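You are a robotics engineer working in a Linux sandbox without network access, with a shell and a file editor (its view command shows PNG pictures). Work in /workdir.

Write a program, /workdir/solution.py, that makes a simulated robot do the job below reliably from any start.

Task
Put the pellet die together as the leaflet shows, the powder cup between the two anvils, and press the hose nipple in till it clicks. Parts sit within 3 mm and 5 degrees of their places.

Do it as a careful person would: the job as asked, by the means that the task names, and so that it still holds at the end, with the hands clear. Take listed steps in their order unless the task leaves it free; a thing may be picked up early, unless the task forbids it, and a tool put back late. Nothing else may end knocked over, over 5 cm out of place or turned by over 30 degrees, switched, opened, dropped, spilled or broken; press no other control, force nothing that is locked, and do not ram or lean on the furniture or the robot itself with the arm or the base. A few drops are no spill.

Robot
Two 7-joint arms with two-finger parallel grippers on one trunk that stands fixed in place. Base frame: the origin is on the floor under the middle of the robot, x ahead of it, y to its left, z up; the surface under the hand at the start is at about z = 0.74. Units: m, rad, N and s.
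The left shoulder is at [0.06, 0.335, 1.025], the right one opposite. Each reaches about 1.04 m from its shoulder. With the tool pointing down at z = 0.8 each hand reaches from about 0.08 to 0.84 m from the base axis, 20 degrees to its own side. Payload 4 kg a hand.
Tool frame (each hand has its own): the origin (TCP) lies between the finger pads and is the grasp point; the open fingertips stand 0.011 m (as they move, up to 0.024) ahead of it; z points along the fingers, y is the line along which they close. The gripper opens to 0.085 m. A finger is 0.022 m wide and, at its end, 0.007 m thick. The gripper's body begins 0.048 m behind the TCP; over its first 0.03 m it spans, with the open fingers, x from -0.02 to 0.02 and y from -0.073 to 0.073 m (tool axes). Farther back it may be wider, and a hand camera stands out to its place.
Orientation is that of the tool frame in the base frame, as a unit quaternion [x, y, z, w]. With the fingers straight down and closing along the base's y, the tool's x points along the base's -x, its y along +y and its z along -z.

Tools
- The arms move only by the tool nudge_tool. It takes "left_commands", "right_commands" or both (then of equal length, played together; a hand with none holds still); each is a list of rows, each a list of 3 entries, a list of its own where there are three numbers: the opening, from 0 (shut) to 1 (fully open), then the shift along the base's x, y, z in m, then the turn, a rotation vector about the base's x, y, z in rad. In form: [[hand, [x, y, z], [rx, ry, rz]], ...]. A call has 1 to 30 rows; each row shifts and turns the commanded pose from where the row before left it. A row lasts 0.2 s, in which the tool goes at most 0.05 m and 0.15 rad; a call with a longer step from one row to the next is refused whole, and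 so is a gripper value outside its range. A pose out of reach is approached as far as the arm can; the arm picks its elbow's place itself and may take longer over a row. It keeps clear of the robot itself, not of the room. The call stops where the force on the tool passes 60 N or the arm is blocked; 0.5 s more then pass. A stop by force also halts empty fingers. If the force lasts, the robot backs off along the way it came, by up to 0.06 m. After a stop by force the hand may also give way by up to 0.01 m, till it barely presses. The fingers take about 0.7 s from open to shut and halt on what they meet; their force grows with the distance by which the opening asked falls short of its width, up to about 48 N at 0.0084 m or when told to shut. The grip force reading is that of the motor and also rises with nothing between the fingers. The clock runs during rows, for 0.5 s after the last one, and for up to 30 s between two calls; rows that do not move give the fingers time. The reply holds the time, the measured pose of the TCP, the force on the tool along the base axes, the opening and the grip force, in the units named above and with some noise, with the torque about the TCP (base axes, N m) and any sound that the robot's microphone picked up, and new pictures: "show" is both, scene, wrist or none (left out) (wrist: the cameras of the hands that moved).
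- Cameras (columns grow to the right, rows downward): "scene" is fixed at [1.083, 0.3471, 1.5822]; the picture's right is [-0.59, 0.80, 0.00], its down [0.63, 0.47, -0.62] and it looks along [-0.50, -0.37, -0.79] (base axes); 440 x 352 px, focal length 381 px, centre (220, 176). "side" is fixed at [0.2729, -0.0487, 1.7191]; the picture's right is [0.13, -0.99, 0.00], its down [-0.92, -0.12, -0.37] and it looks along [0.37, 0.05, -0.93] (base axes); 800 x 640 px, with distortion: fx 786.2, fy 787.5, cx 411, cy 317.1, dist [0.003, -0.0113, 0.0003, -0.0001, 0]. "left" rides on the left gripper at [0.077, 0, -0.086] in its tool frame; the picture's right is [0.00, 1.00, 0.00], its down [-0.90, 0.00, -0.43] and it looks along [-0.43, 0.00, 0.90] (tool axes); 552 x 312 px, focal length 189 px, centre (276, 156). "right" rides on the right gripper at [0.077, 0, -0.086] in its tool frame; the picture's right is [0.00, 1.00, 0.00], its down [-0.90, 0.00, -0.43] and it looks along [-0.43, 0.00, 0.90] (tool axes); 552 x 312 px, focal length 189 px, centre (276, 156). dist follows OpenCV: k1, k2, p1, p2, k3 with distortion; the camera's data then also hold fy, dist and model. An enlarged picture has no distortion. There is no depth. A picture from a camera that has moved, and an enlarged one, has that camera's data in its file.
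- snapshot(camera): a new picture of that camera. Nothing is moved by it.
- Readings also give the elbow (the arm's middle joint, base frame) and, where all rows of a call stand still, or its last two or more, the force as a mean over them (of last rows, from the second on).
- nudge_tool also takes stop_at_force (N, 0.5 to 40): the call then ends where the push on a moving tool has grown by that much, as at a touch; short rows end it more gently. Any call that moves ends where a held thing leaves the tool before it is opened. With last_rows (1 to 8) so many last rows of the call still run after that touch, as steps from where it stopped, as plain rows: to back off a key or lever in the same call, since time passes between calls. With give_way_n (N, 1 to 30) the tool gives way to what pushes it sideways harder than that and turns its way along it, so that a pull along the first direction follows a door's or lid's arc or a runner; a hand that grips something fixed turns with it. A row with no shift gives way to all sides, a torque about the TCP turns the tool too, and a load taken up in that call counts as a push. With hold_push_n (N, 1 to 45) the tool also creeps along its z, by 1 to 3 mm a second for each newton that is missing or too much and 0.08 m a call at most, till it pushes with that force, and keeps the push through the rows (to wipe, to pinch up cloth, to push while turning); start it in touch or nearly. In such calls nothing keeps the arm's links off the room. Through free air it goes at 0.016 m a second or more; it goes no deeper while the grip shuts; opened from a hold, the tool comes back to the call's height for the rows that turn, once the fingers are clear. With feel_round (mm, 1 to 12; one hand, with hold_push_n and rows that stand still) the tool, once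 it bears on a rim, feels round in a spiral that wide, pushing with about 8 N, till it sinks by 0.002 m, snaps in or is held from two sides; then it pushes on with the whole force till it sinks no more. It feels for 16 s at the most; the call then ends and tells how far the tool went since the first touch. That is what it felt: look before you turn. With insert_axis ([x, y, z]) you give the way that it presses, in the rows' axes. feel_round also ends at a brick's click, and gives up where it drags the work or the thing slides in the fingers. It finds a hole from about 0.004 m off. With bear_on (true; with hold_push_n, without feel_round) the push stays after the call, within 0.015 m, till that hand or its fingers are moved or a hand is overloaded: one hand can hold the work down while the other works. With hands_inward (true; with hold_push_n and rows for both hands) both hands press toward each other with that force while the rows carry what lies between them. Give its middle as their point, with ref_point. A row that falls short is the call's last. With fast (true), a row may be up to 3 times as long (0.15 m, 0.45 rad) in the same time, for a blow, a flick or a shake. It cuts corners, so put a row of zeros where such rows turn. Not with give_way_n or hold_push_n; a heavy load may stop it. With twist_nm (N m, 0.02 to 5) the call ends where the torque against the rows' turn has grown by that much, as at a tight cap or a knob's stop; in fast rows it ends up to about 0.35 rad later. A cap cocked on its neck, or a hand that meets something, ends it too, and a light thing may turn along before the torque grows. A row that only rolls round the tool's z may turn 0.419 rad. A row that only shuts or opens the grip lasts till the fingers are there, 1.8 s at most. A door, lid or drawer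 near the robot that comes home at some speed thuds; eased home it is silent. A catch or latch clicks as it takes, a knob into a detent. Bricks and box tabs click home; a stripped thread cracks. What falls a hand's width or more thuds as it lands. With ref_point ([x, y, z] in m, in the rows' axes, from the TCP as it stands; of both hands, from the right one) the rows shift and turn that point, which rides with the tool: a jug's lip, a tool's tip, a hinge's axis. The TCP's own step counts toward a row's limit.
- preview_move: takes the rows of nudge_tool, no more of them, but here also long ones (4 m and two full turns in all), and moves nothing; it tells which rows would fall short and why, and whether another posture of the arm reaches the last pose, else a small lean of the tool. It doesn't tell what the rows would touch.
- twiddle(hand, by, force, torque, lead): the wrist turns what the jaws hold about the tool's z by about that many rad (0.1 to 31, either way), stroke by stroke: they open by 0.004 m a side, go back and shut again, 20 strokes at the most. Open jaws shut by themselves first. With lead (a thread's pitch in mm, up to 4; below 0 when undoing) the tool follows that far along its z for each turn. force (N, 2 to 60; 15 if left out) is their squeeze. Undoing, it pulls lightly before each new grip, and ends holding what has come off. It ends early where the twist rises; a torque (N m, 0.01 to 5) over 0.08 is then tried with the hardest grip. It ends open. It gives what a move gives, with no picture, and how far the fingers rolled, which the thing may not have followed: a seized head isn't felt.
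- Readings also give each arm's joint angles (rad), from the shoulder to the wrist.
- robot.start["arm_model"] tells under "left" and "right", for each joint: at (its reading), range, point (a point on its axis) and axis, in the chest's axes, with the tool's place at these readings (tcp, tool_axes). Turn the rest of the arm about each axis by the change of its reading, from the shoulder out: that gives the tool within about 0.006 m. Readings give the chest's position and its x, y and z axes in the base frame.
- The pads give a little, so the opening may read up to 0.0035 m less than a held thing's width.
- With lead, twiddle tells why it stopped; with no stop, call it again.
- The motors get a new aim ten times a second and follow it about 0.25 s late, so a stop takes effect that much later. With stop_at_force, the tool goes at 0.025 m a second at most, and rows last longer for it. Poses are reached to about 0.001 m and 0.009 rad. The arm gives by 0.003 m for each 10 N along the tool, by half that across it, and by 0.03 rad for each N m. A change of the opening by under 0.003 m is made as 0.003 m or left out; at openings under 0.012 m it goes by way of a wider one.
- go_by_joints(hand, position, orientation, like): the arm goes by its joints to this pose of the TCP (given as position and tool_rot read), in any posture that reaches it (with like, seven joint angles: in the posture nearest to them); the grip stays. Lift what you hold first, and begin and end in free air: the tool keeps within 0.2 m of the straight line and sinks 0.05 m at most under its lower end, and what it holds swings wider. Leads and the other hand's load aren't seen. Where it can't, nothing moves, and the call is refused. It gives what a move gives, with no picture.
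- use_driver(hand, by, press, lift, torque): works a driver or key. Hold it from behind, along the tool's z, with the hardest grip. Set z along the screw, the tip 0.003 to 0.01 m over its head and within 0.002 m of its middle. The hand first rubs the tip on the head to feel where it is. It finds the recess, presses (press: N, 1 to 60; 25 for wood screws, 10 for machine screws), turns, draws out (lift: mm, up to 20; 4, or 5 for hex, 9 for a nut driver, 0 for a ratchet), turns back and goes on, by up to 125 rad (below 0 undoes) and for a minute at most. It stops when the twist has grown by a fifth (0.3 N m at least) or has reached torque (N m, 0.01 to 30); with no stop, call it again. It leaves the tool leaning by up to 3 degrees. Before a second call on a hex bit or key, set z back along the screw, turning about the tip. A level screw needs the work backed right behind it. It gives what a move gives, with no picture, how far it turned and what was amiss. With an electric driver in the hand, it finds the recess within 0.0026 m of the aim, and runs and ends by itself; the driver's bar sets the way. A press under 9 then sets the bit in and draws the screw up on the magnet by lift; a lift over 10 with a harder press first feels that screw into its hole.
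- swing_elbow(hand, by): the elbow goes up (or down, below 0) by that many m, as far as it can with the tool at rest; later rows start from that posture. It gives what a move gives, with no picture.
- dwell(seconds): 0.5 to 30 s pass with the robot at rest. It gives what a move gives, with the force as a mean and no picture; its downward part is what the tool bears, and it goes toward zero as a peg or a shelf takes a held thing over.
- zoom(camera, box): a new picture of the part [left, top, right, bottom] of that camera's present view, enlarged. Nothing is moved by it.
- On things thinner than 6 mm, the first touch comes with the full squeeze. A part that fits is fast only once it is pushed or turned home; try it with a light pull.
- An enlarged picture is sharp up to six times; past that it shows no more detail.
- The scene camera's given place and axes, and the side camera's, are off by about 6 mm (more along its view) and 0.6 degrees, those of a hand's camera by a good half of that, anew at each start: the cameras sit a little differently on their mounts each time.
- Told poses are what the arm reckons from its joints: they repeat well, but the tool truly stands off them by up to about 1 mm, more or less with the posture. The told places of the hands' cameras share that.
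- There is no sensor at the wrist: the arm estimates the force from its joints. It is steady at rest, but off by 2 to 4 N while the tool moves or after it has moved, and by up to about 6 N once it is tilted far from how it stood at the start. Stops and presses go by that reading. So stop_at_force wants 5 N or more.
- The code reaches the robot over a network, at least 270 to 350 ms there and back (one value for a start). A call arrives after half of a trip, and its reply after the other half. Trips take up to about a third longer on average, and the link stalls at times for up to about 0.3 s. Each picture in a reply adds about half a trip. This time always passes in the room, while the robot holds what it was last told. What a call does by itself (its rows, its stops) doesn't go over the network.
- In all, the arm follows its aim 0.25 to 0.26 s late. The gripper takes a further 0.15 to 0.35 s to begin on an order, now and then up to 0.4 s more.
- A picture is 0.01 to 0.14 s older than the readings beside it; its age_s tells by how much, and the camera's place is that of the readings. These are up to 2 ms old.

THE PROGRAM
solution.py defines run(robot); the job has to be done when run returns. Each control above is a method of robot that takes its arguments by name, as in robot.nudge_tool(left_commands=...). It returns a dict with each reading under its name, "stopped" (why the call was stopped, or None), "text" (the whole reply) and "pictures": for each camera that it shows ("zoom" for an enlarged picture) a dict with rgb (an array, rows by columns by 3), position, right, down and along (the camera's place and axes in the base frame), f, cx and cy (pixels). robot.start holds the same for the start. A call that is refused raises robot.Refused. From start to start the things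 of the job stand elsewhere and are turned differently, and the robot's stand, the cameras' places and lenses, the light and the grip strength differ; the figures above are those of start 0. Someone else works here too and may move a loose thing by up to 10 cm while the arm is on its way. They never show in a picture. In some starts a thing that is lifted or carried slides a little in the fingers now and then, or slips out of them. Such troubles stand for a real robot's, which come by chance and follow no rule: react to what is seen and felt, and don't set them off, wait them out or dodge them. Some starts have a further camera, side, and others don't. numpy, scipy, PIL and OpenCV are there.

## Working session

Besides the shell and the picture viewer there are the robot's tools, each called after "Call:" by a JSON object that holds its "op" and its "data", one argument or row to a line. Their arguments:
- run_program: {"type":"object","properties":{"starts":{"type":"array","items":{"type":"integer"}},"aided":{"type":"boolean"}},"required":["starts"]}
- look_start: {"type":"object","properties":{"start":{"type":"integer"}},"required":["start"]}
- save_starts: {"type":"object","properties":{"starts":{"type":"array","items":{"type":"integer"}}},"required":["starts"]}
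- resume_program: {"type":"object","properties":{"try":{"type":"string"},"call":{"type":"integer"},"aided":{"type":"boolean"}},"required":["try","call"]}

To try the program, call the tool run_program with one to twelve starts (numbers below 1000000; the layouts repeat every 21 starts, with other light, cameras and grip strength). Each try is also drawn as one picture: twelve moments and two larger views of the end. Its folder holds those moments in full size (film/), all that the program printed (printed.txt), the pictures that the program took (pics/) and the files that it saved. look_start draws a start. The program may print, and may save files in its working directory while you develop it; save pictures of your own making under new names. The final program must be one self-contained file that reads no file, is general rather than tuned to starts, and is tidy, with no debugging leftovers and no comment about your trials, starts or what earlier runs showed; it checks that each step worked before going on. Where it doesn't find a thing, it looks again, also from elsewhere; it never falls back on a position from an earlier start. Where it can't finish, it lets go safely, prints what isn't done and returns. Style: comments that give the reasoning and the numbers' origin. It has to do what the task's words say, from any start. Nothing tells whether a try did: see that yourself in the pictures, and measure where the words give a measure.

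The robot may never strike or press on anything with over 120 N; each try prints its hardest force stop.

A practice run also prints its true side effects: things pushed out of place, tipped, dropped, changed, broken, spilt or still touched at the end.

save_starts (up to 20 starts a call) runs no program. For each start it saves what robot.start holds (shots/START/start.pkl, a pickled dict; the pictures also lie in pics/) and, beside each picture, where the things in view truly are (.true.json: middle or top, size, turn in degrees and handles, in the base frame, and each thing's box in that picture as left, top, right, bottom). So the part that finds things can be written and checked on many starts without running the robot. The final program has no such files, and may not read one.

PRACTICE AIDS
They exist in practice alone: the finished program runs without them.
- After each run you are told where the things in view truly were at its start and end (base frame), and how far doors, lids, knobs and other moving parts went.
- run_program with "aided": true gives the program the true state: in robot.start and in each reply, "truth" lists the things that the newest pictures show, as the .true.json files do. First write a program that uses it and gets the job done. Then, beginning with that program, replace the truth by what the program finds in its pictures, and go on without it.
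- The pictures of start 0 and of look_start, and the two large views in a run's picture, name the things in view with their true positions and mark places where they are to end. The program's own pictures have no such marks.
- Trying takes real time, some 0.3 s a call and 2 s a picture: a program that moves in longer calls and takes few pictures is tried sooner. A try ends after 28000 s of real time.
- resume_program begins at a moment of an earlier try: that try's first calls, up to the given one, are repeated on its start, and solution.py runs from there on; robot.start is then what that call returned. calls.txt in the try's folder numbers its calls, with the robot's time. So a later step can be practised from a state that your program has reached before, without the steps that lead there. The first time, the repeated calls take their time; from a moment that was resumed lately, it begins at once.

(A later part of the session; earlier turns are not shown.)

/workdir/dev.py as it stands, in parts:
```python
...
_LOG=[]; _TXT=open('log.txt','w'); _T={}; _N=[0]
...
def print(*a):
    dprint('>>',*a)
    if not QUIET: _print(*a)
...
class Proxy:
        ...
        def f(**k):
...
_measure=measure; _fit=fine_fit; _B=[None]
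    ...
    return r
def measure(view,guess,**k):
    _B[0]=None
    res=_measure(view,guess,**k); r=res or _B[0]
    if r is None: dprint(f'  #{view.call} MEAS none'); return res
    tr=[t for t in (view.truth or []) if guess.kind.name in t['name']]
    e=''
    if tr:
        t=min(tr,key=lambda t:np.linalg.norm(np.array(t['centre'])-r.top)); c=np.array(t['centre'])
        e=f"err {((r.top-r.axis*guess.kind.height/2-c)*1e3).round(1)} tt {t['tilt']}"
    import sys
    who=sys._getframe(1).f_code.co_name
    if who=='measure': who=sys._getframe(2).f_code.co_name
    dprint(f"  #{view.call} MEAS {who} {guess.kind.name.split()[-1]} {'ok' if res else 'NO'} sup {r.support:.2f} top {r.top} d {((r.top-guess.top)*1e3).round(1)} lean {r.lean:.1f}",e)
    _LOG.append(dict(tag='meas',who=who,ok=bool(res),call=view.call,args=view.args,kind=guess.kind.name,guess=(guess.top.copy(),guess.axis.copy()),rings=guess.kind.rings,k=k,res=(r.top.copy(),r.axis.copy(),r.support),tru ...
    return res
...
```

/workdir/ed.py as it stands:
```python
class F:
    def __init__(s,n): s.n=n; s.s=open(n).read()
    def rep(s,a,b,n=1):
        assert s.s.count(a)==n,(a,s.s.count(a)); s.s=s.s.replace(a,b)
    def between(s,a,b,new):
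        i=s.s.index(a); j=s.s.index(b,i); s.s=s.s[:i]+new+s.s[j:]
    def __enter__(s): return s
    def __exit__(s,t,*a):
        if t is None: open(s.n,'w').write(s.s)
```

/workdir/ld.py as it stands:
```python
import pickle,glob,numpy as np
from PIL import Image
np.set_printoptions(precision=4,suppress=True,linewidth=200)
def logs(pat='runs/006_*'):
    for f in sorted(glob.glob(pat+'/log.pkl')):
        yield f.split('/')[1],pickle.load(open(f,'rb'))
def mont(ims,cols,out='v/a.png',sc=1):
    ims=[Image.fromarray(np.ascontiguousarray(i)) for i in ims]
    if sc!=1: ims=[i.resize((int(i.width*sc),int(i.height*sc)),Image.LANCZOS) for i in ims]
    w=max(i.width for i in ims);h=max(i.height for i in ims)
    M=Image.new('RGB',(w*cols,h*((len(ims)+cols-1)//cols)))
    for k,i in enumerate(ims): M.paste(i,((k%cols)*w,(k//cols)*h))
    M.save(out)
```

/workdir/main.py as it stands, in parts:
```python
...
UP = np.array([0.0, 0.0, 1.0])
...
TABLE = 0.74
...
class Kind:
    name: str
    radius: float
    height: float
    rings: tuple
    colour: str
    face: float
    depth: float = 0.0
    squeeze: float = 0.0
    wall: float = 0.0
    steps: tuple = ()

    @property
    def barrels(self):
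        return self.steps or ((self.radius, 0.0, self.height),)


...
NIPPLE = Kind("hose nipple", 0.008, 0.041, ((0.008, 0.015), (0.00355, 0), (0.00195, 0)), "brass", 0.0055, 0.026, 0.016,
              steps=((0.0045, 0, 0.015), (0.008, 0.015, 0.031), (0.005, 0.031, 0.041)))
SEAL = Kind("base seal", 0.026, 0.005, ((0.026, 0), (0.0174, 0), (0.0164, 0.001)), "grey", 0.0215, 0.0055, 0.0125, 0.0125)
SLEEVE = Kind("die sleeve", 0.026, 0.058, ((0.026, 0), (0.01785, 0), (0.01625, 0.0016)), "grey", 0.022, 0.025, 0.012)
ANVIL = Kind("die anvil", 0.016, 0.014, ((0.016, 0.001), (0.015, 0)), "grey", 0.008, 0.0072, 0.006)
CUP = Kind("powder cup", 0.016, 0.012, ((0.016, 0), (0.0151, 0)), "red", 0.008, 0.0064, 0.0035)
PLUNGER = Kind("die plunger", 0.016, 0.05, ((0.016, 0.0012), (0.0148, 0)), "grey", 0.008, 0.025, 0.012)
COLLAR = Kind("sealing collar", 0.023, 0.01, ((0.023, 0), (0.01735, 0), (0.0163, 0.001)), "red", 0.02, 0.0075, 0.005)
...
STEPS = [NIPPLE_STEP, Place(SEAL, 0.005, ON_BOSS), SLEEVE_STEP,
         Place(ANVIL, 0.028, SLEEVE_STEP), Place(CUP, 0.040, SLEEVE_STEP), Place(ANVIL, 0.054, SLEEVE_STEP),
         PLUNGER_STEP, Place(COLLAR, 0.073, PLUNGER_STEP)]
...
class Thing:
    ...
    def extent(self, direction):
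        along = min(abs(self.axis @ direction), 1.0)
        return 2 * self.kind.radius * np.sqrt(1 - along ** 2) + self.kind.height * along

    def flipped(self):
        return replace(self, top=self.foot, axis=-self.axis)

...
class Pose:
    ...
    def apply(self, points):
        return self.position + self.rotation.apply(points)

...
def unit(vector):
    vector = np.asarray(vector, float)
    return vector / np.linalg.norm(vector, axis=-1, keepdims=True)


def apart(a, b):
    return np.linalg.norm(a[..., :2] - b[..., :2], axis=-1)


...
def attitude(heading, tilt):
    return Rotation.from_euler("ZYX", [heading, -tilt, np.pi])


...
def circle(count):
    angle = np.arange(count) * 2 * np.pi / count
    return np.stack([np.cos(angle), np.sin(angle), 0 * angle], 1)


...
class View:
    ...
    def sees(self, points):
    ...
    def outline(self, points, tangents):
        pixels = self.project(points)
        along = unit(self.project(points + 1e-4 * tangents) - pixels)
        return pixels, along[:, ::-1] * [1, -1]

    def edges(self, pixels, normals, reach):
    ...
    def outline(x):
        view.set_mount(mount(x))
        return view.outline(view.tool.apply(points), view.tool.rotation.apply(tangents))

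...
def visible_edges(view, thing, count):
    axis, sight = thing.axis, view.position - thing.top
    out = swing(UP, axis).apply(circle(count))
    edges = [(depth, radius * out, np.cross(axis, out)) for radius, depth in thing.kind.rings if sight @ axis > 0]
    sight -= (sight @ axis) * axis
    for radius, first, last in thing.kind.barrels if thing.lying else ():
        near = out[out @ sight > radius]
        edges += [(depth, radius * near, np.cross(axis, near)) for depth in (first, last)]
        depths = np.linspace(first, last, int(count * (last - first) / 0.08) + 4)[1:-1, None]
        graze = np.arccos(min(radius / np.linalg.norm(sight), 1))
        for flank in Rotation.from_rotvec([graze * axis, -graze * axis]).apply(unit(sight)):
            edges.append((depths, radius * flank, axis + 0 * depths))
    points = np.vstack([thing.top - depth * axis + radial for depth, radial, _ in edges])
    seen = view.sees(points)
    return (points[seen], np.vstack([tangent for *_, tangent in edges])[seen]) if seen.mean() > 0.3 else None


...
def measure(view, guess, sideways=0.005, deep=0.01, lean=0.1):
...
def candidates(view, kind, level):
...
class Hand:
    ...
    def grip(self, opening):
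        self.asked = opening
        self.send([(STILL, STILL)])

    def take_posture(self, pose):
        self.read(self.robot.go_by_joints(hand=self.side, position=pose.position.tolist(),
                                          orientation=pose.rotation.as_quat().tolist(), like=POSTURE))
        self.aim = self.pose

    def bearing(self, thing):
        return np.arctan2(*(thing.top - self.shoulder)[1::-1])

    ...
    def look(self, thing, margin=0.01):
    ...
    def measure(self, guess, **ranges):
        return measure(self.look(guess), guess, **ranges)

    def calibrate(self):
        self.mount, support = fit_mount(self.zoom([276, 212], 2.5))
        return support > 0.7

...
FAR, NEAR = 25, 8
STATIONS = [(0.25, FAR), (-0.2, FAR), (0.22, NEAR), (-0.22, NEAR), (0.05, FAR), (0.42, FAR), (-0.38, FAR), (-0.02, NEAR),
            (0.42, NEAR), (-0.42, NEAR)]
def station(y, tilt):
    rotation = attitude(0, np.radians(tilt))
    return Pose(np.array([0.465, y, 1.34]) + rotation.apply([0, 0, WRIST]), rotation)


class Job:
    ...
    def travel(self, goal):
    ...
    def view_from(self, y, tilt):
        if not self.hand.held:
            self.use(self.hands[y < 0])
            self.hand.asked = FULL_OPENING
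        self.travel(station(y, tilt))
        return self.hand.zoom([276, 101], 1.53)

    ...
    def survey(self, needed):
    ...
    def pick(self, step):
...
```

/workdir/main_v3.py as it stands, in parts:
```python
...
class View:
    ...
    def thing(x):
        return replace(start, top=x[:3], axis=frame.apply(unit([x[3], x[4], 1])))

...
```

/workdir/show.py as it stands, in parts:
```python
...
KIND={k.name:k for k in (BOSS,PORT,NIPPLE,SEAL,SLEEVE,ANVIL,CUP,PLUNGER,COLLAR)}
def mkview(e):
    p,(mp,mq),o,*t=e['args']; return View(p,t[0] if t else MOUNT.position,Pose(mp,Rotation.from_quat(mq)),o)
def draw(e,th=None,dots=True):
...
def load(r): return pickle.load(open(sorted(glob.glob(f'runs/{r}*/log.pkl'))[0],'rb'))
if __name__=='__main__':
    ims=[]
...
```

```bash
cd /workdir && ./lg 024_start3 | tail -42 | cut -c1-200; ./lg 024_start0 | grep MEAS | tail -5; python - <<'E'
from show import *
ims=[]
L=load('024_start0'); ims+=[draw(e,dots=False) for e in L if e['tag']=='meas'][-1:]; ims+=[draw(e) for e in L if e['tag']=='wide'][-1:]
L=load('024_start3'); ims+=[draw(e) for e in L if e['tag']=='wide'][-1:]; ims+=[draw(e) for e in L if e['tag']=='meas' and e['who']=='aim_at'][-4:-2]
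L=load('024_start1'); ims+=[draw(e) for e in L if e['tag']=='wide'][-1:]
mont(ims,3,'v/a.png',1)
E
```

```text
#30 t55.1 l n3 ask20.0  [0.5913 -0.031 0.812] F [-2.3 -0.6 -3.0] o 0.0316 g 51.8 
#31 MEAS check_hold plunger ok sup 0.88 top [ 0.5924 -0.0314  0.8111] d [ 1.1 -0.6  0.9] lean 0.7 err [-1.3 -0.5 -0.9] tt 0
#32 t58.9 l n12 ask20.0  [0.4597 0.0019 0.8114] F [-1.8 -0.3 -1.5] o 0.0316 g 51.8 
#33 t61.3 l n8 ask20.0 {'saf': 6} [0.4598 0.0017 0.7903] F [-2.8 1.1 -3.4] o 0.0316 g 51.9 
#34 t62.8 l n1 ask40.0  [0.4593 0.0021 0.7906] F [-3.4 1.6 -0.4] o 0.04 g 0.1 
#35 t64.6 l n5 ask40.0  [0.4594 0.0024 0.831] F [-2.9 0.5 0.5] o 0.04 g 0.0 
#36 t66.6 l n6 ask44.0  [0.4603 -0.0066 0.8416] F [-3.4 2.0 -0.2] o 0.0441 g 0.1 
#37 MEAS <lambda> plunger ok sup 0.97 top [0.46   0.0004 0.7895] d [ 0.3  0.9 -0.5] lean 1.4 err [-0.6  0.9 -0.4] tt 0
#38 t68.8 l n4 ask44.0  [0.4603 0.011 0.8273] F [-4.9 2.3 2.2] o 0.0441 g 0.0 
#39 MEAS <lambda> plunger ok sup 1.00 top [0.46   0.0001 0.7901] d [-0.  -0.3  0.5] lean 0.3 err [-0.9  0.2  0.1] tt 0
#40 t74.1 l n19 ask44.0 {'saf': 8} [0.4604 0.0102 0.7698] F [-5.4 1.2 2.1] o 0.0441 g 0.0 
#41 t75.5 l n1 ask20.0  [0.4605 0.0104 0.7701] F [-5.2 1.0 2.2] o 0.0316 g 51.5 
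#42 t76.9 l n3 ask20.0  [0.4607 0.0114 0.7921] F [-4.6 0.5 -1.9] o 0.0316 g 51.9 
#43 t80.3 l n13 ask20.0  [0.4607 -0.0031 0.7894] F [-1.4 -0.3 -6.9] o 0.0316 g 51.5 
#44 t82.8 l n8 ask20.0 {'saf': 6} [0.4603 -0.0033 0.7677] F [0.1 0.4 -3.9] o 0.0316 g 52.2 
#45 t84.2 l n1 ask40.0  [0.4601 -0.0036 0.7677] F [0.0 0.4 -1.3] o 0.04 g 0.0 
#46 t86.1 l n5 ask40.0  [0.4592 -0.0034 0.8086] F [-1.7 0.0 -2.2] o 0.04 g 0.0 
#47 t91.4 l n22 ask85.0  [0.508 0.2209 1.0336] F [-0.9 0.8 -1.7] o 0.0853 g 0.1 
#49 t94.6 l n9 ask85.0  [0.56 0.4002 0.9802] F [-1.5 1.1 -1.2] o 0.0853 g 0.1 
#50 t97.1 r n8 ask85.0  [0.5077 -0.2195 1.0325] F [-0.5 -1.0 0.6] o 0.0853 g 0.0 
#52 t100.1 r n8 ask85.0  [0.5077 -0.0205 1.0333] F [-0.7 -0.7 2.1] o 0.0853 g 0.1 
#54 t105.5 r n20 ask44.0  [0.4572 0.0045 0.8414] F [-0.4 0.0 -1.1] o 0.0444 g 0.1 
#55 MEAS aim_at plunger ok sup 0.83 top [ 0.4612 -0.0232  0.755 ] d [ 1.4  0.1 -1.1] lean 90.1 err [-0.1 -0.2 -1. ] tt 90
#56 t108.0 r n6 ask44.0  [0.4607 -0.0126 0.8021] F [-2.1 0.6 -0.2] o 0.0444 g 0.1 
#57 MEAS aim_at plunger ok sup 0.67 top [ 0.4612 -0.0236  0.7558] d [ 0.1 -0.4  0.8] lean 90.2 err [-0.  -0.6 -0.2] tt 90
#58 t113.3 r n13 ask44.0 {'saf': 8} [0.4608 -0.0128 0.7638] F [-1.0 0.5 -0.8] o 0.0444 g 0.1 
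#59 t115.0 r n1 ask20.0  [0.4609 -0.0128 0.7637] F [-1.9 0.9 0.2] o 0.0316 g 52.2 
#60 t116.4 r n3 ask20.0  [0.4605 -0.0129 0.7852] F [-0.5 -1.1 -4.2] o 0.0316 g 51.8 
#61 t119.8 r n13 ask20.0  [0.4606 0.0096 0.8008] F [0.1 -1.5 -0.1] o 0.0316 g 52.2 
#62 t122.3 r n8 ask20.0 {'saf': 6} [0.4608 0.0086 0.7796] F [0.4 -0.1 -0.6] o 0.0316 g 51.7 
#63 t123.8 r n1 ask40.0  [0.4613 0.0097 0.7802] F [0.1 -1.2 2.6] o 0.04 g 0.1 
#64 t125.6 r n5 ask40.0  [0.4616 0.0102 0.8211] F [0.0 -1.2 2.1] o 0.04 g 0.1 
#65 t131.1 r n22 ask40.0  [0.561 -0.3998 0.9805] F [-0.6 0.4 0.7] o 0.04 g 0.1 
PLAN die plunger left [-40.  16.]
#66 t135.7 l n19 ask44.0  [0.424 0.0322 0.8419] F [-0.9 -1.2 -1.3] o 0.0444 g 0.1 
#67 MEAS aim_at plunger ok sup 1.00 top [0.4597 0.002  0.7894] d [-1.5  1.3 -0.7] lean 1.7 err [-0.8  0.5 -0.6] tt 0
#68 t137.9 l n4 ask44.0  [0.4584 0.0021 0.8224] F [-2.0 -0.9 0.1] o 0.0444 g 0.1 
#69 MEAS aim_at plunger ok sup 0.98 top [0.4597 0.0022 0.7892] d [ 0.   0.3 -0.2] lean 0.3 err [-1.3  0.3 -0.8] tt 0
#70 t141.6 l n11 ask44.0 {'saf': 8} [0.4586 0.0025 0.7899] F [-0.4 0.4 -1.2] o 0.0444 g 0.0 
#71 t143.2 l n1 ask20.0  [0.4586 0.0026 0.7898] F [-0.3 0.9 -1.3] o 0.0316 g 51.7 
#72 t144.7 l n3 ask20.0  [0.4582 0.0026 0.8119] F [0.9 -0.2 -4.2] o 0.0316 g 51.8 
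#73 MEAS check_hold plunger ok sup 0.91 top [0.4593 0.0016 0.8112] d [ 0.4 -0.9  0.2] lean 0.6 err [-1.5 -0.5 -0.8] tt 0
#28 MEAS aim_at nipple ok sup 0.94 top [ 0.7156 -0.1597  0.7904] d [ 0.1 -0.  -0.5] lean 0.2 err [ 0.7  0.2 -0.1] tt 0
#32 MEAS check_hold nipple ok sup 0.89 top [ 0.7157 -0.1595  0.8123] d [-0.7 -0.3 -0. ] lean 0.4 err [ 0.8  0.6 -1.1] tt 0
#38 MEAS <lambda> nipple ok sup 0.95 top [ 0.46   -0.0004  0.7804] d [ 0.3 -0.3 -0.7] lean 0.2 err [ 0.1  0.7 -1.1] tt 0
#40 MEAS <lambda> nipple ok sup 0.90 top [ 0.4598 -0.0003  0.7807] d [-0.2  0.1  0.3] lean 0.3 err [-0.1  0.8 -0.8] tt 0
#58 MEAS aim_at nipple NO sup 0.51 top [0.4594 0.019  0.7449] d [-0.4 -0.3 -3.1] lean 84.4 err [-0.3 -0.4 -5.1] tt 90
```

View /workdir/v/a.png

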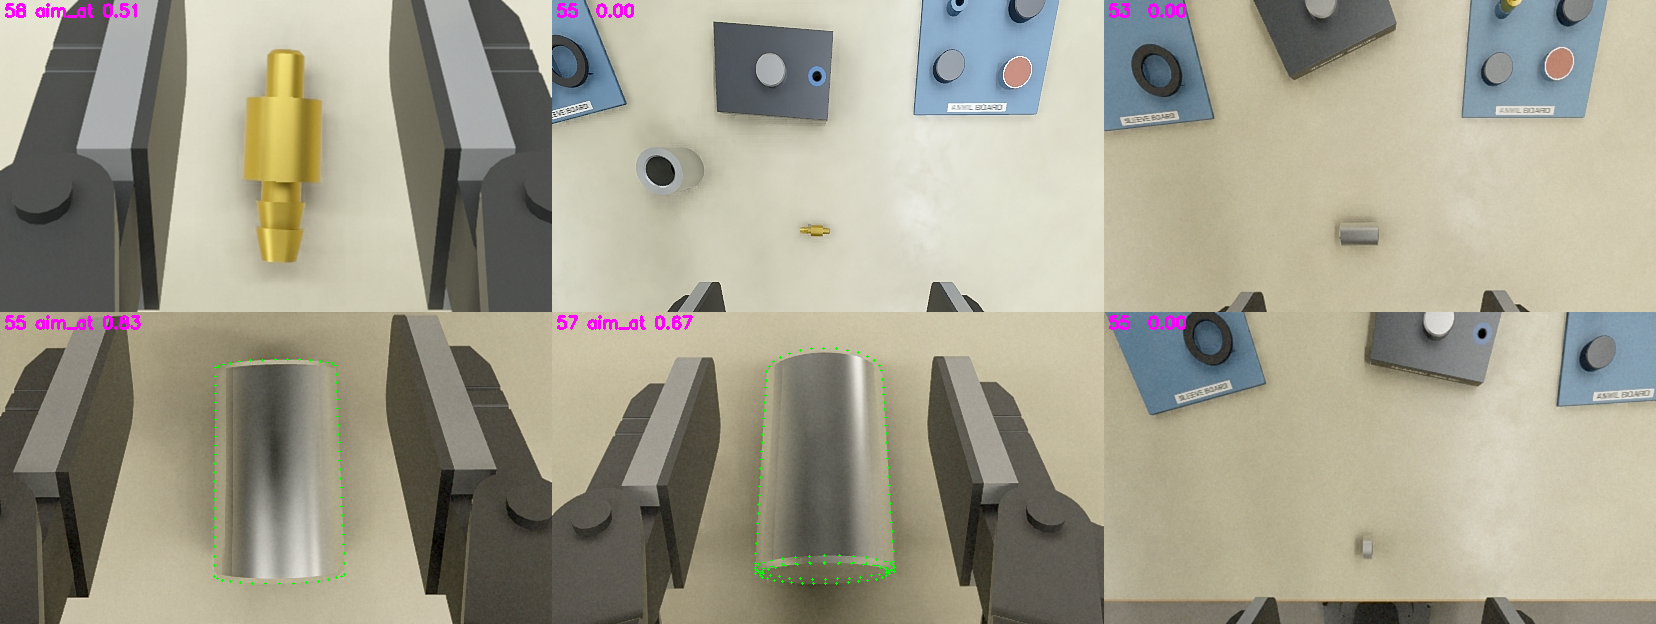

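```bash
cd /workdir && python - <<'E'
from ed import F
with F('main.py') as f:
    f.rep('''    steps: tuple = ()

    @property
    def barrels(self):
        return self.steps or ((self.radius, 0.0, self.height),)
''','''    shape: tuple = ()

    @property
    def flanks(self):
        chamfer = self.rings[0][1]
        return self.shape or (((self.radius, chamfer), (self.radius, self.height - chamfer)),)
''')
    f.rep('steps=((0.0045, 0, 0.015), (0.008, 0.015, 0.031), (0.005, 0.031, 0.041)))','''shape=(((0.00355, 0), (0.0047, 0.006)), ((0.004, 0.006), (0.0047, 0.011)),
                     ((0.008, 0.015), (0.008, 0.031)), ((0.004, 0.031), (0.004, 0.0405))))''')
    f.between('    for radius, first, last in thing.kind.barrels','    points = np.vstack([thing.top - depth * axis + radial','''    for ends in thing.kind.flanks if thing.lying else ():
        for radius, depth in ends:
            near = out[out @ sight > radius]
            edges.append((depth, radius * near, np.cross(axis, near)))
        radii, depths = np.linspace(*ends, int(count * (ends[1][1] - ends[0][1]) / 0.08) + 4)[1:-1].T[..., None]
        graze = np.arccos(min(radii.mean() / np.linalg.norm(sight), 1))
        for side in Rotation.from_rotvec([graze * axis, -graze * axis]).apply(unit(sight)):
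            edges.append((depths, radii * side, axis + 0 * depths))
''')
with F('dev.py') as f:
    f.rep('''def measure(view,guess,**k):
    _B[0]=None
    res=_measure(view,guess,**k); r=res or _B[0]
''','''def measure(view,guess,*a,**k):
    if a: return _measure(view,guess,*a)
    _B[0]=None
    res=_measure(view,guess,**k); r=res or _B[0]
''')
E
cat > scen2.py <<'E'

def _scen(job):
    for hand, where in zip(job.hands, STATIONS):
        hand.take_posture(station(*where)); hand.calibrate()
    rng=np.random.default_rng(robot_id[0])
    job.survey(SLEEVE)
    spots=[]
    for step in [STEPS[k] for k in (0,4,3,6,2,7)]:
        try:
            if not any(t.kind is step.kind for t in job.loose): continue
            job.pick(step)
            h=job.hand
            while True:
                p=np.array([rng.uniform(.55,.76),h.sign*rng.uniform(-.05,.35),0.84])
                if min([apart(p,q) for q in spots+[t.top for t in job.loose]+[job.centre]])>.075: break
            spots.append(p)
            pose=Pose(p,attitude(h.bearing(Thing(CUP,p,UP))+rng.uniform(-1,1),np.radians(rng.uniform(60,75)+(h.tilt*57-16))))
            job.travel(pose); h.grip(0.085); h.held=None
        except Trouble as e: print(e)
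    for w in STATIONS[:8]:
        v=job.view_from(*w); candidates(v,CUP,0.76)
        for t in v.truth:
            K=[k for k in (NIPPLE,CUP,ANVIL,PLUNGER,SLEEVE,COLLAR) if k.name in t['name']]
            c=np.array(t['centre'])
            if K and t['tilt']>25 and v.sees(c[None])[0] and abs(c[1]-v.position[1])<.25 and w[1]==FAR or K and t['tilt']>25 and c[0]<.55 and v.sees(c[None])[0]:
                z=job.hand.look(Thing(K[0],c+[K[0].height/2,0,0],np.array([1.,0,0])))
                _LOG.append(dict(tag='fallen',call=z.call,args=z.args,kind=K[0].name,t=t,wide=v.call))
    print([(t['name'].split()[-1],t['tilt']) for t in _T['all'].values() if t['tilt']])
robot_id=[0]
Job.run=_scen
_run2=run
def run(robot):
    robot_id[0]=round(robot.start['right_position'][0]*1e4)
    _run2(robot)
E
cat main.py dev.py scen2.py > solution.py; python -c "import solution"; python - <<'E'
from show import *
ims=[]
for r,c in(('024_start0',[58]),('024_start3',[55,57])):
    for e in load(r):
        if e['call'] in c and e['tag']=='meas':
            v=mkview(e); g=Thing(KIND[e['kind']],*e['guess']); s=measure(v,g); print(s.support,s.middle,s.lean)
            e['res']=(s.top,s.axis,s.support); ims.append(draw(e,s))
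mont(ims,3,'v/a.png',1)
E
```

```text
0.680672268907563 [ 0.4587 -0.0019  0.7458] 88.8804759351624
0.9519230769230769 [0.4609 0.0018 0.7557] 90.02835748452708
0.8475 [0.461  0.0014 0.7558] 90.11650456621301
```

View /workdir/v/a.png

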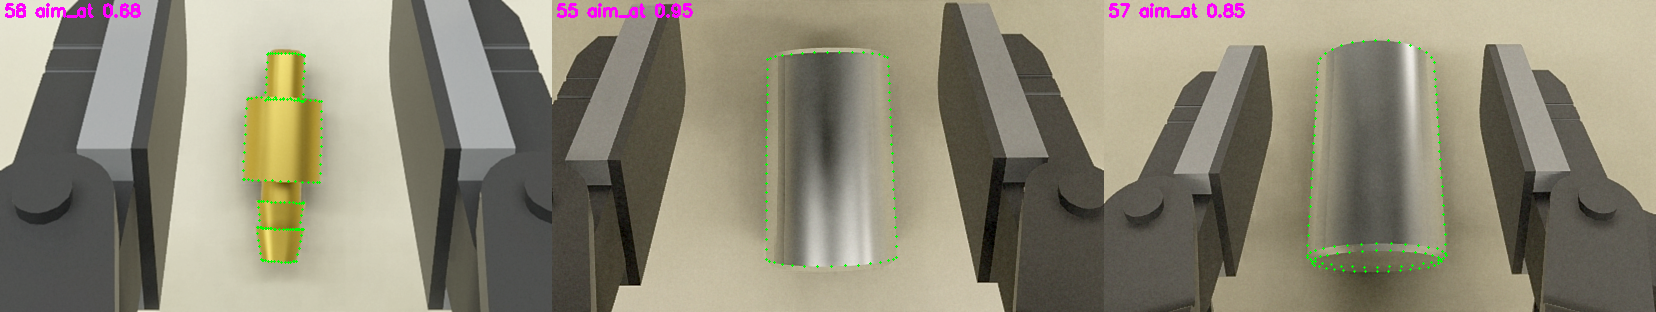

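Call:
{"op": "run_program", "data": {
  "starts": [0,1,2,3,5,6,7,8,9,10],
  "aided": true
}}

```text
start 0: the program ran to its end; ended at 210 s after 119 calls; force stops 0; side effects: none; picture: runs/025_start0/film.png
truly, at the start (base frame, m): die base middle [0.648, 0.042, 0.758], turned -94.0 degrees; base seal middle [0.662, 0.28, 0.756], turned -77.0 degrees; die sleeve middle [0.543, 0.169, 0.769], turned 107.0 degrees; sealing collar middle [0.633, 0.341, 0.751], turned -68.0 degrees; die anvil middle [0.655, -0.158, 0.753], turned -90.0 degrees; die anvil middle [0.715, -0.235, 0.753], turned -90.0 degrees; garnet powder cup middle [0.648, -0.235, 0.752], turned -90.0 degrees; die plunger middle [0.888, -0.215, 0.765], turned 54.0 degrees; hose nipple middle [0.715, -0.16, 0.77], turned -90.0 degrees; sleeve board middle [0.706, 0.323, 0.747], turned -77.0 degrees; anvil board middle [0.71, -0.2, 0.75], turned -90.0 degrees
truly, at the end (base frame, m): die base middle [0.648, 0.042, 0.758], turned -94.0 degrees; base seal middle [0.662, 0.281, 0.756], turned -77.0 degrees; die sleeve middle [0.57, 0.216, 0.766], turned 38.0 degrees; sealing collar middle [0.815, 0.111, 0.745], turned -176.0 degrees; die anvil middle [0.679, -0.244, 0.753], turned -64.0 degrees; die anvil middle [0.748, -0.22, 0.753], turned -91.0 degrees; garnet powder cup middle [0.738, -0.027, 0.746], turned -68.0 degrees; die plunger middle [0.556, -0.166, 0.756], turned -121.0 degrees; hose nipple middle [0.727, 0.019, 0.748], turned -73.0 degrees; sleeve board middle [0.706, 0.323, 0.747], turned -78.0 degrees; anvil board middle [0.71, -0.2, 0.75], turned -90.0 degrees
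[('sleeve', 90), ('collar', 180), ('anvil', 180), ('plunger', 90), ('nipple', 90)]

start 1: the program ran to its end; ended at 191 s after 115 calls; force stops 0; side effects: none; picture: runs/025_start1/film.png
truly, at the start (base frame, m): die base middle [0.71, -0.08, 0.758], turned -101.0 degrees; base seal middle [0.7, 0.171, 0.756], turned -77.0 degrees; die sleeve middle [0.827, 0.033, 0.769], turned -129.0 degrees; sealing collar middle [0.771, 0.322, 0.745], turned -11.0 degrees; die anvil middle [0.684, -0.262, 0.753], turned -87.0 degrees; die anvil middle [0.748, -0.336, 0.753], turned -87.0 degrees; garnet powder cup middle [0.681, -0.34, 0.752], turned -87.0 degrees; die plunger middle [0.831, -0.132, 0.765], turned -79.0 degrees; hose nipple middle [0.744, -0.261, 0.77], turned -87.0 degrees; anvil board middle [0.741, -0.301, 0.75], turned -87.0 degrees
truly, at the end (base frame, m): die base middle [0.71, -0.08, 0.758], turned -101.0 degrees; base seal middle [0.701, 0.172, 0.756], turned -78.0 degrees; die sleeve middle [0.766, 0.108, 0.769], turned -96.0 degrees; sealing collar middle [0.656, 0.125, 0.749], turned -10.0 degrees; die anvil middle [0.684, -0.262, 0.753], turned -87.0 degrees; die anvil middle [0.592, 0.214, 0.756], turned -170.0 degrees; garnet powder cup middle [0.617, -0.142, 0.746], turned -139.0 degrees; die plunger middle [0.659, -0.176, 0.756], turned -116.0 degrees; hose nipple middle [0.786, 0.042, 0.748], turned 12.0 degrees; sleeve board middle [0.745, 0.214, 0.747], turned -78.0 degrees
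[('collar', 11), ('anvil', 90), ('plunger', 90), ('nipple', 90)]

start 2: the program ran to its end; ended at 195 s after 110 calls; force stops 0; side effects: none; picture: runs/025_start2/film.png
truly, at the start (base frame, m): die base middle [0.727, 0.058, 0.758], turned -81.0 degrees; base seal middle [0.709, 0.309, 0.756], turned -93.0 degrees; die sleeve middle [0.691, 0.189, 0.769], turned 179.0 degrees; sealing collar middle [0.618, 0.22, 0.745], turned -90.0 degrees; die anvil middle [0.727, -0.101, 0.753], turned 60.0 degrees; die anvil middle [0.77, -0.188, 0.753], turned -91.0 degrees; garnet powder cup middle [0.703, -0.187, 0.752], turned -91.0 degrees; die plunger middle [0.556, -0.034, 0.765], turned -121.0 degrees; hose nipple middle [0.771, -0.113, 0.77], turned -91.0 degrees; anvil board middle [0.765, -0.153, 0.75], turned -91.0 degrees; sleeve board middle [0.763, 0.338, 0.747], turned -93.0 degrees
truly, at the end (base frame, m): die base middle [0.727, 0.058, 0.758], turned -81.0 degrees; base seal middle [0.713, 0.308, 0.756], turned -92.0 degrees; die sleeve middle [0.631, 0.307, 0.769], turned 179.0 degrees; sealing collar middle [0.742, 0.325, 0.759], turned -81.0 degrees; die anvil middle [0.682, -0.027, 0.747], turned 67.0 degrees; die anvil middle [0.77, -0.188, 0.753], turned -91.0 degrees; garnet powder cup middle [0.609, -0.205, 0.756], turned -73.0 degrees; die plunger middle [0.575, -0.008, 0.756], turned -126.0 degrees; hose nipple middle [0.653, -0.315, 0.748], turned 67.0 degrees; sleeve board middle [0.768, 0.339, 0.747], turned -92.0 degrees; anvil board middle [0.765, -0.153, 0.75], turned -91.0 degrees
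the hose nipple has slipped out of the fingers
the left hand was held up on its way
[('collar', 23), ('cup', 90), ('plunger', 90), ('nipple', 90)]

start 3: the program ran to its end; ended at 195 s after 115 calls; force stops 0; side effects: none; picture: runs/025_start3/film.png
truly, at the start (base frame, m): die base middle [0.713, 0.034, 0.758], turned -67.0 degrees; base seal middle [0.652, 0.225, 0.756], turned -84.0 degrees; die sleeve middle [0.619, 0.434, 0.769], turned 176.0 degrees; sealing collar middle [0.793, 0.237, 0.751], turned -135.0 degrees; die anvil middle [0.655, -0.158, 0.753], turned -90.0 degrees; die anvil middle [0.715, -0.235, 0.753], turned -90.0 degrees; garnet powder cup middle [0.66, -0.226, 0.752], turned -54.0 degrees; die plunger middle [0.593, -0.032, 0.765], turned 129.0 degrees; hose nipple middle [0.715, -0.16, 0.77], turned -90.0 degrees; sleeve board middle [0.701, 0.262, 0.747], turned -84.0 degrees; anvil board middle [0.71, -0.2, 0.75], turned -90.0 degrees
truly, at the end (base frame, m): die base middle [0.713, 0.034, 0.758], turned -67.0 degrees; base seal middle [0.655, 0.225, 0.756], turned -84.0 degrees; die sleeve middle [0.73, 0.295, 0.772], turned -72.0 degrees; sealing collar middle [0.637, 0.03, 0.745], turned -16.0 degrees; die anvil middle [0.671, -0.114, 0.75], turned -54.0 degrees; die anvil middle [0.715, -0.235, 0.753], turned -90.0 degrees; garnet powder cup middle [0.568, -0.135, 0.746], turned -10.0 degrees; die plunger middle [0.542, 0.244, 0.756], turned 61.0 degrees; hose nipple middle [0.748, -0.104, 0.748], turned -37.0 degrees; sleeve board middle [0.705, 0.262, 0.747], turned -84.0 degrees; anvil board middle [0.71, -0.2, 0.75], turned -90.0 degrees
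[('sleeve', 90), ('collar', 180), ('anvil', 14), ('plunger', 90), ('nipple', 90)]

start 5: the program ran to its end; ended at 177 s after 100 calls; force stops 0; side effects: none; picture: runs/025_start5/film.png
truly, at the start (base frame, m): die base middle [0.712, -0.081, 0.758], turned -78.0 degrees; base seal middle [0.659, 0.191, 0.756], turned -92.0 degrees; die sleeve middle [0.774, 0.311, 0.773], turned 141.0 degrees; sealing collar middle [0.588, 0.213, 0.748], turned 164.0 degrees; die anvil middle [0.646, -0.272, 0.753], turned -77.0 degrees; die anvil middle [0.722, -0.333, 0.753], turned -77.0 degrees; garnet powder cup middle [0.642, -0.343, 0.752], turned 19.0 degrees; die plunger middle [0.529, -0.227, 0.765], turned 83.0 degrees; hose nipple middle [0.705, -0.26, 0.77], turned -77.0 degrees; anvil board middle [0.71, -0.3, 0.75], turned -77.0 degrees; sleeve board middle [0.713, 0.221, 0.747], turned -92.0 degrees
truly, at the end (base frame, m): die base middle [0.712, -0.081, 0.758], turned -78.0 degrees; base seal middle [0.659, 0.191, 0.756], turned -92.0 degrees; die sleeve middle [0.851, 0.35, 0.769], turned 174.0 degrees; sealing collar middle [0.733, -0.195, 0.748], turned -24.0 degrees; die anvil middle [0.646, -0.272, 0.753], turned -77.0 degrees; die anvil middle [0.683, 0.09, 0.747], turned 1.0 degrees; garnet powder cup middle [0.636, -0.023, 0.746], turned 49.0 degrees; die plunger middle [0.529, -0.227, 0.765], turned 83.0 degrees; hose nipple middle [0.565, -0.266, 0.748], turned -40.0 degrees; sleeve board middle [0.713, 0.221, 0.747], turned -92.0 degrees
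the die sleeve is no longer where it was
[('collar', 172), ('nipple', 90)]

start 6: the program ran to its end; ended at 202 s after 110 calls; force stops 0; side effects: none; picture: runs/025_start6/film.png
truly, at the start (base frame, m): die base middle [0.722, 0.028, 0.758], turned -110.0 degrees; base seal middle [0.644, 0.27, 0.756], turned -95.0 degrees; die sleeve middle [0.576, 0.141, 0.769], turned 165.0 degrees; sealing collar middle [0.808, 0.309, 0.751], turned -139.0 degrees; die anvil middle [0.653, -0.139, 0.753], turned -111.0 degrees; die anvil middle [0.681, -0.233, 0.753], turned -111.0 degrees; garnet powder cup middle [0.619, -0.209, 0.752], turned -111.0 degrees; die plunger middle [0.67, 0.167, 0.765], turned -34.0 degrees; hose nipple middle [0.709, -0.163, 0.77], turned -111.0 degrees; anvil board middle [0.689, -0.198, 0.75], turned -111.0 degrees; sleeve board middle [0.699, 0.297, 0.747], turned -95.0 degrees
truly, at the end (base frame, m): 
the left hand was held up on its way
[('sleeve', 90), ('collar', 177), ('plunger', 90), ('nipple', 90)]

start 7: the program ran to its end; ended at 177 s after 102 calls; force stops 0; side effects: none; picture: runs/025_start7/film.png
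truly, at the start (base frame, m): die base middle [0.679, 0.026, 0.758], turned -106.0 degrees; base seal middle [0.614, 0.281, 0.756], turned -99.0 degrees; die sleeve middle [0.797, 0.15, 0.769], turned -65.0 degrees; sealing collar middle [0.789, 0.39, 0.745], turned 142.0 degrees; die anvil middle [0.651, -0.171, 0.753], turned 59.0 degrees; die anvil middle [0.715, -0.235, 0.753], turned -90.0 degrees; garnet powder cup middle [0.648, -0.235, 0.752], turned -90.0 degrees; die plunger middle [0.527, -0.193, 0.765], turned -160.0 degrees; hose nipple middle [0.715, -0.16, 0.77], turned -90.0 degrees; sleeve board middle [0.671, 0.304, 0.747], turned -99.0 degrees; anvil board middle [0.71, -0.2, 0.75], turned -90.0 degrees
truly, at the end (base frame, m): die base middle [0.679, 0.026, 0.758], turned -106.0 degrees; base seal middle [0.615, 0.282, 0.756], turned -99.0 degrees; die sleeve middle [0.811, 0.162, 0.769], turned -70.0 degrees; sealing collar middle [0.768, 0.417, 0.745], turned 102.0 degrees; die anvil middle [0.664, -0.055, 0.747], turned 99.0 degrees; die anvil middle [0.715, -0.235, 0.753], turned -90.0 degrees; garnet powder cup middle [0.758, -0.052, 0.746], turned -107.0 degrees; die plunger middle [0.527, -0.193, 0.765], turned -160.0 degrees; hose nipple middle [0.535, -0.272, 0.748], turned -101.0 degrees; sleeve board middle [0.672, 0.305, 0.747], turned -99.0 degrees; anvil board middle [0.71, -0.2, 0.75], turned -90.0 degrees
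the die sleeve has slipped out of the fingers
[('collar', 180), ('nipple', 90)]

start 8: the program ran to its end; ended at 205 s after 121 calls; force stops 0; side effects: none; picture: runs/025_start8/film.png
truly, at the start (base frame, m): die base middle [0.655, -0.011, 0.758], turned -61.0 degrees; base seal middle [0.674, 0.196, 0.756], turned -96.0 degrees; die sleeve middle [0.538, 0.119, 0.769], turned 159.0 degrees; sealing collar middle [0.787, 0.369, 0.745], turned -87.0 degrees; die anvil middle [0.639, -0.191, 0.753], turned -152.0 degrees; die anvil middle [0.7, -0.287, 0.753], turned -95.0 degrees; garnet powder cup middle [0.633, -0.282, 0.752], turned -95.0 degrees; die plunger middle [0.779, -0.025, 0.765], turned -60.0 degrees; hose nipple middle [0.706, -0.212, 0.77], turned -95.0 degrees; anvil board middle [0.698, -0.252, 0.75], turned -95.0 degrees
truly, at the end (base frame, m): die base middle [0.655, -0.011, 0.758], turned -61.0 degrees; base seal middle [0.674, 0.196, 0.756], turned -96.0 degrees; die sleeve middle [0.754, -0.031, 0.766], turned -87.0 degrees; sealing collar middle [0.609, 0.057, 0.757], turned -129.0 degrees; die anvil middle [0.639, -0.191, 0.753], turned -152.0 degrees; die anvil middle [0.746, 0.061, 0.756], turned -33.0 degrees; garnet powder cup middle [0.594, -0.119, 0.746], turned -123.0 degrees; die plunger middle [0.665, -0.285, 0.762], turned -74.0 degrees; hose nipple middle [0.706, -0.213, 0.77], turned -93.0 degrees; sleeve board middle [0.729, 0.223, 0.747], turned -96.0 degrees; anvil board middle [0.698, -0.252, 0.75], turned -95.0 degrees
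the hose nipple has slipped out of the fingers
[('sleeve', 90), ('collar', 146), ('anvil', 90), ('plunger', 90)]

start 9: the program ran to its end; ended at 218 s after 119 calls; force stops 0; side effects: none; picture: runs/025_start9/film.png
truly, at the start (base frame, m): die base middle [0.685, 0.053, 0.758], turned -93.0 degrees; base seal middle [0.648, 0.254, 0.756], turned -91.0 degrees; die sleeve middle [0.778, 0.234, 0.775], turned -133.0 degrees; sealing collar middle [0.616, 0.43, 0.745], turned 13.0 degrees; die anvil middle [0.644, -0.154, 0.753], turned 92.0 degrees; die anvil middle [0.697, -0.236, 0.753], turned -84.0 degrees; garnet powder cup middle [0.631, -0.243, 0.752], turned -84.0 degrees; die plunger middle [0.784, -0.246, 0.771], turned -100.0 degrees; hose nipple middle [0.689, -0.161, 0.77], turned -84.0 degrees; anvil board middle [0.689, -0.201, 0.75], turned -84.0 degrees; sleeve board middle [0.701, 0.285, 0.747], turned -91.0 degrees
truly, at the end (base frame, m): die base middle [0.685, 0.053, 0.758], turned -93.0 degrees; base seal middle [0.648, 0.254, 0.756], turned -91.0 degrees; die sleeve middle [0.75, 0.185, 0.766], turned -100.0 degrees; sealing collar middle [0.691, 0.19, 0.748], turned -43.0 degrees; die anvil middle [0.739, 0.292, 0.753], turned 114.0 degrees; die anvil middle [0.697, -0.236, 0.753], turned -84.0 degrees; garnet powder cup middle [0.697, -0.314, 0.756], turned 134.0 degrees; die plunger middle [0.552, -0.126, 0.756], turned -71.0 degrees; hose nipple middle [0.61, 0.013, 0.748], turned -73.0 degrees; sleeve board middle [0.701, 0.285, 0.747], turned -91.0 degrees; anvil board middle [0.689, -0.201, 0.75], turned -84.0 degrees
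[('sleeve', 90), ('collar', 172), ('cup', 90), ('plunger', 90), ('nipple', 90)]

start 10: the program ran to its end; ended at 197 s after 118 calls; force stops 0; side effects: none; picture: runs/025_start10/film.png
truly, at the start (base frame, m): die base middle [0.694, 0.143, 0.758], turned -88.0 degrees; base seal middle [0.632, 0.377, 0.756], turned -88.0 degrees; die sleeve middle [0.797, 0.102, 0.769], turned 41.0 degrees; sealing collar middle [0.556, 0.239, 0.745], turned -87.0 degrees; die anvil middle [0.655, -0.058, 0.753], turned -90.0 degrees; die anvil middle [0.715, -0.135, 0.753], turned -90.0 degrees; garnet powder cup middle [0.648, -0.135, 0.752], turned -90.0 degrees; die plunger middle [0.577, -0.255, 0.765], turned 145.0 degrees; hose nipple middle [0.715, -0.06, 0.77], turned -90.0 degrees; sleeve board middle [0.683, 0.411, 0.747], turned -88.0 degrees; anvil board middle [0.71, -0.1, 0.75], turned -90.0 degrees
truly, at the end (base frame, m): die base middle [0.694, 0.143, 0.758], turned -88.0 degrees; base seal middle [0.632, 0.381, 0.756], turned -89.0 degrees; die sleeve middle [0.581, 0.149, 0.766], turned 92.0 degrees; sealing collar middle [0.71, -0.064, 0.751], turned -146.0 degrees; die anvil middle [0.648, -0.136, 0.753], turned -91.0 degrees; die anvil middle [0.715, -0.135, 0.753], turned -90.0 degrees; garnet powder cup middle [0.721, 0.026, 0.746], turned -73.0 degrees; die plunger middle [0.678, 0.238, 0.756], turned -31.0 degrees; hose nipple middle [0.762, 0.24, 0.748], turned -15.0 degrees; sleeve board middle [0.684, 0.416, 0.747], turned -90.0 degrees; anvil board middle [0.71, -0.1, 0.75], turned -90.0 degrees
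the die anvil is no longer where it was
[('sleeve', 90), ('cup', 180), ('plunger', 90), ('nipple', 90)]
```

```bash
cd /workdir && python - <<'E'
from show import *
ims=[];seen=set()
for name,L in logs('runs/025*'):
    for e in L:
        if e['tag']=='fallen' and 25<e['t']['tilt']<155:
            k=(name,tuple(e['t']['centre']))
            if k in seen: continue
            seen.add(k); im=draw(e)[:,120:432].copy(); cv2.putText(im,name[9:]+' '+e['kind'].split()[-1],(4,16),0,.6,(255,0,255),2); ims.append(im)
print(len(ims))
mont(ims,8,'v/a.png',.62)
E
```

```text
28
```

View /workdir/v/a.png

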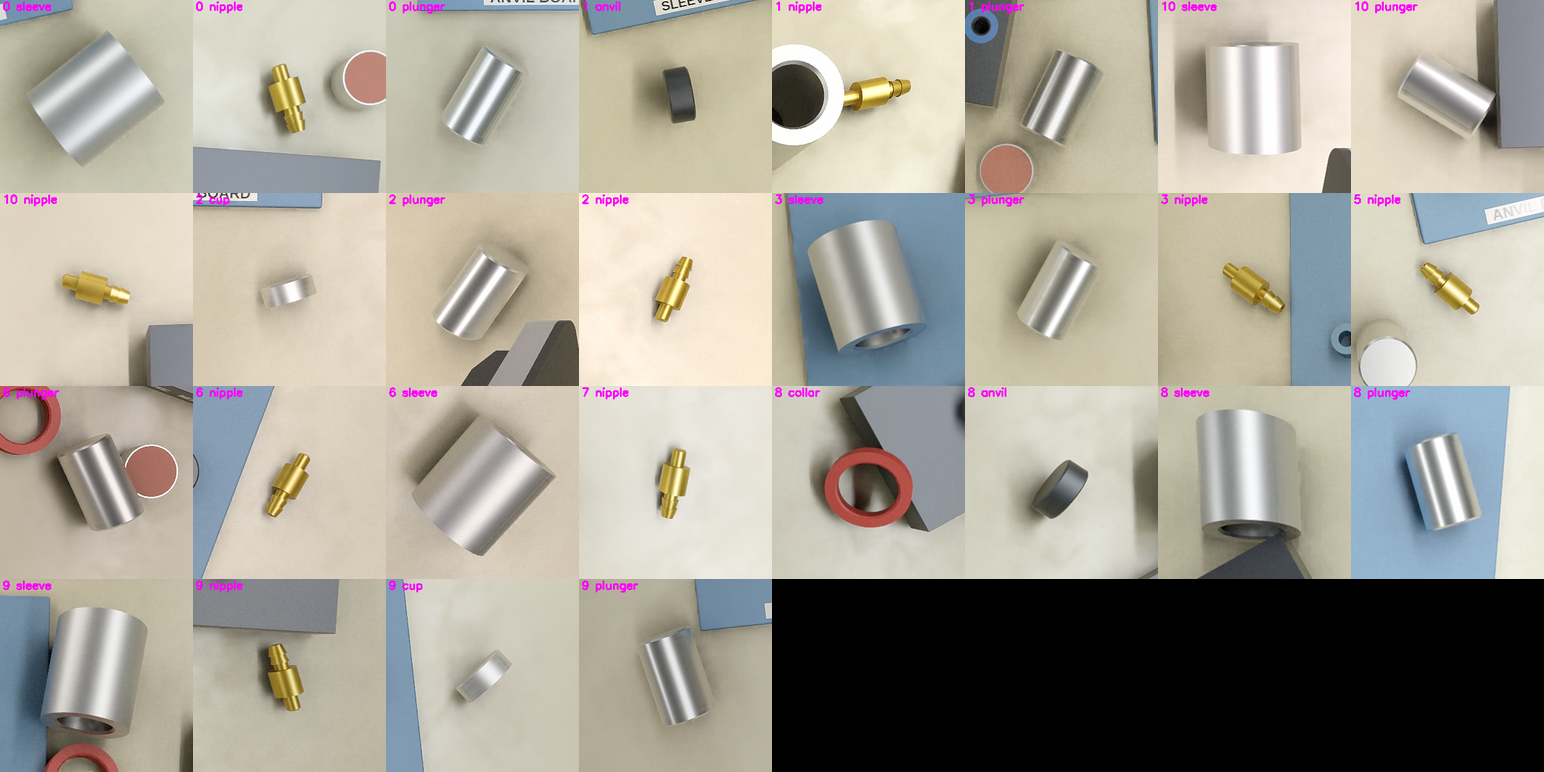

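```bash
cd /workdir && cat > fs.py <<'E'
from show import *
import time
def grain_of(image,blur,floor=4):
    down,right=np.gradient(image,axis=(0,1))
    g=((right+1j*down)**2).sum(2); g/=np.abs(g)+floor
    return cv2.GaussianBlur(np.dstack([g.real,g.imag]).astype(np.float32),(0,0),blur)
def fallen_candidates(view,kind,blur=0.8,floor=4,step=10):
    grain=grain_of(view.image,blur,floor)
    axes=circle((360//step))[:None if kind is NIPPLE else 180//step]
    if kind.height<kind.radius: axes=np.vstack([axes]+[unit(circle(12)*s+UP) for s in (0.6,1.5)])
    shifts=np.mgrid[-24:24,-24:24].reshape(2,-1).T[:,None]
    found=[]
    for pixel in np.mgrid[36:552:48,12:312:48].reshape(2,-1).T:
        def on_table(px,thing):
            ray=view.axes@np.r_[px-view.centre,view.f]
            m=view.position+ray*(TABLE+0.003+thing.extent(UP)/2-view.position[2])/ray[2]
            return replace(thing,top=m+thing.axis*kind.height/2)
        for axis in axes:
            th=on_table(pixel,Thing(kind,UP,axis))
            if abs(th.top[1]-view.position[1])>0.3: break
            if kind is not NIPPLE and (view.position-th.middle)@axis<0: th=th.flipped()
            edges=visible_edges(view,th,24)
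            if not edges: continue
            px,n=view.outline(*edges)
            s=cv2.remap(grain,(px+shifts).astype(np.float32),None,cv2.INTER_LINEAR)
            w=np.stack([n[:,0]**2-n[:,1]**2,2*n[:,0]*n[:,1]],1)
            sc=s.reshape(len(s),-1)@w.ravel().astype(np.float32)/len(w)
            found.append(replace(on_table(pixel+shifts[sc.argmax(),0],th),support=sc.max()))
    found.sort(key=lambda t:-t.support); out=[]
    for t in found:
        if all(apart(t.middle,o.middle)>0.015 for o in out): out.append(t)
        if len(out)>=25: break
    return out
def cases():
    for name,L in logs('runs/025*'):
        W={e['call']:e for e in L if e['tag']=='wide'}
        for e in L:
            if e['tag']=='fallen' and 25<e['t']['tilt']<155: yield name,e,W[e['wide']]
def one(a):
    (name,e,w),kw=a
    v=mkview(w); K=KIND[e['kind']]; c=np.array(e['t']['centre']); t0=time.time()
    C=fallen_candidates(v,K,**kw)
    oth=[t for t in w['truth'] if 'board' not in t['name'] and 'leaf' not in t['name'] and np.linalg.norm(np.array(t['centre'])-c)>0.005 and t['name']!='die base']
    C=[t for t in C if not any(np.linalg.norm(np.cross(np.array(o['centre'])-v.position,unit(t.middle-v.position)))<max(o['size'])*.7 for o in oth)]
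    r=[i for i,t in enumerate(C) if apart(t.middle,c)<0.008]
    return name,e['call'],K.name.split()[-1],(r[0] if r else 99),(C[r[0]].support if r else 0),C[0].support,time.time()-t0,(C[r[0]] if r else None)
if __name__=='__main__':
    from multiprocessing import Pool
    cv2.setNumThreads(1)
    CS=list(cases())
    for kw in eval(sys.argv[1]):
        R=Pool(8).map(one,[(c,kw) for c in CS])
        print(kw,'t',np.mean([r[6] for r in R]).round(1))
        for k in sorted({r[2] for r in R}): print('  ',k,' '.join(f'{r[3]}({r[4]:.2f})' for r in R if r[2]==k))
E
nproc; OMP_NUM_THREADS=1 python fs.py "[dict(),dict(blur=1.3),dict(floor=20),dict(floor=20,blur=0.4)]"
```

```text
2
{} t 20.9
   anvil 99(0.00) 1(0.79) 5(0.67) 99(0.00) 4(0.71)
   collar 0(0.90) 0(0.91)
   cup 6(0.67) 8(0.62) 99(0.00) 8(0.56)
   nipple 99(0.00) 99(0.00) 99(0.00) 99(0.00) 99(0.00) 99(0.00) 99(0.00) 6(0.49) 99(0.00) 15(0.39) 99(0.00) 16(0.37) 99(0.00) 99(0.00) 99(0.00) 99(0.00) 99(0.00) 99(0.00) 99(0.00) 99(0.00) 2(0.49) 99(0.00) 99(0.00) 99(0.00) 5(0.48)
   plunger 99(0.00) 2(0.59) 99(0.00) 99(0.00) 99(0.00) 99(0.00) 99(0.00) 99(0.00) 99(0.00) 99(0.00) 9(0.55) 99(0.00) 4(0.60) 99(0.00) 99(0.00) 13(0.50) 99(0.00) 8(0.49) 99(0.00)
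   sleeve 99(0.00) 1(0.65) 99(0.00) 0(0.69) 8(0.60) 3(0.57) 10(0.55) 0(0.64) 99(0.00) 99(0.00) 99(0.00) 14(0.48) 10(0.50) 9(0.51) 4(0.59)
{'blur': 1.3} t 22.0
   anvil 99(0.00) 1(0.73) 9(0.57) 99(0.00) 99(0.00)
   collar 0(0.85) 0(0.87)
   cup 6(0.64) 6(0.59) 99(0.00) 18(0.44)
   nipple 99(0.00) 99(0.00) 99(0.00) 17(0.37) 99(0.00) 99(0.00) 99(0.00) 4(0.47) 99(0.00) 14(0.36) 99(0.00) 17(0.34) 99(0.00) 99(0.00) 99(0.00) 99(0.00) 99(0.00) 99(0.00) 99(0.00) 99(0.00) 2(0.48) 99(0.00) 99(0.00) 99(0.00) 5(0.47)
   plunger 99(0.00) 99(0.00) 99(0.00) 99(0.00) 99(0.00) 99(0.00) 99(0.00) 99(0.00) 99(0.00) 99(0.00) 9(0.52) 99(0.00) 3(0.55) 99(0.00) 99(0.00) 99(0.00) 99(0.00) 8(0.44) 99(0.00)
   sleeve 5(0.56) 5(0.55) 99(0.00) 17(0.47) 9(0.54) 10(0.47) 14(0.48) 0(0.58) 99(0.00) 99(0.00) 99(0.00) 99(0.00) 99(0.00) 13(0.43) 5(0.50)
Still running in the background as job /tmp/bash_jobs.1000/d5e92217e68d (pid 5561).
```

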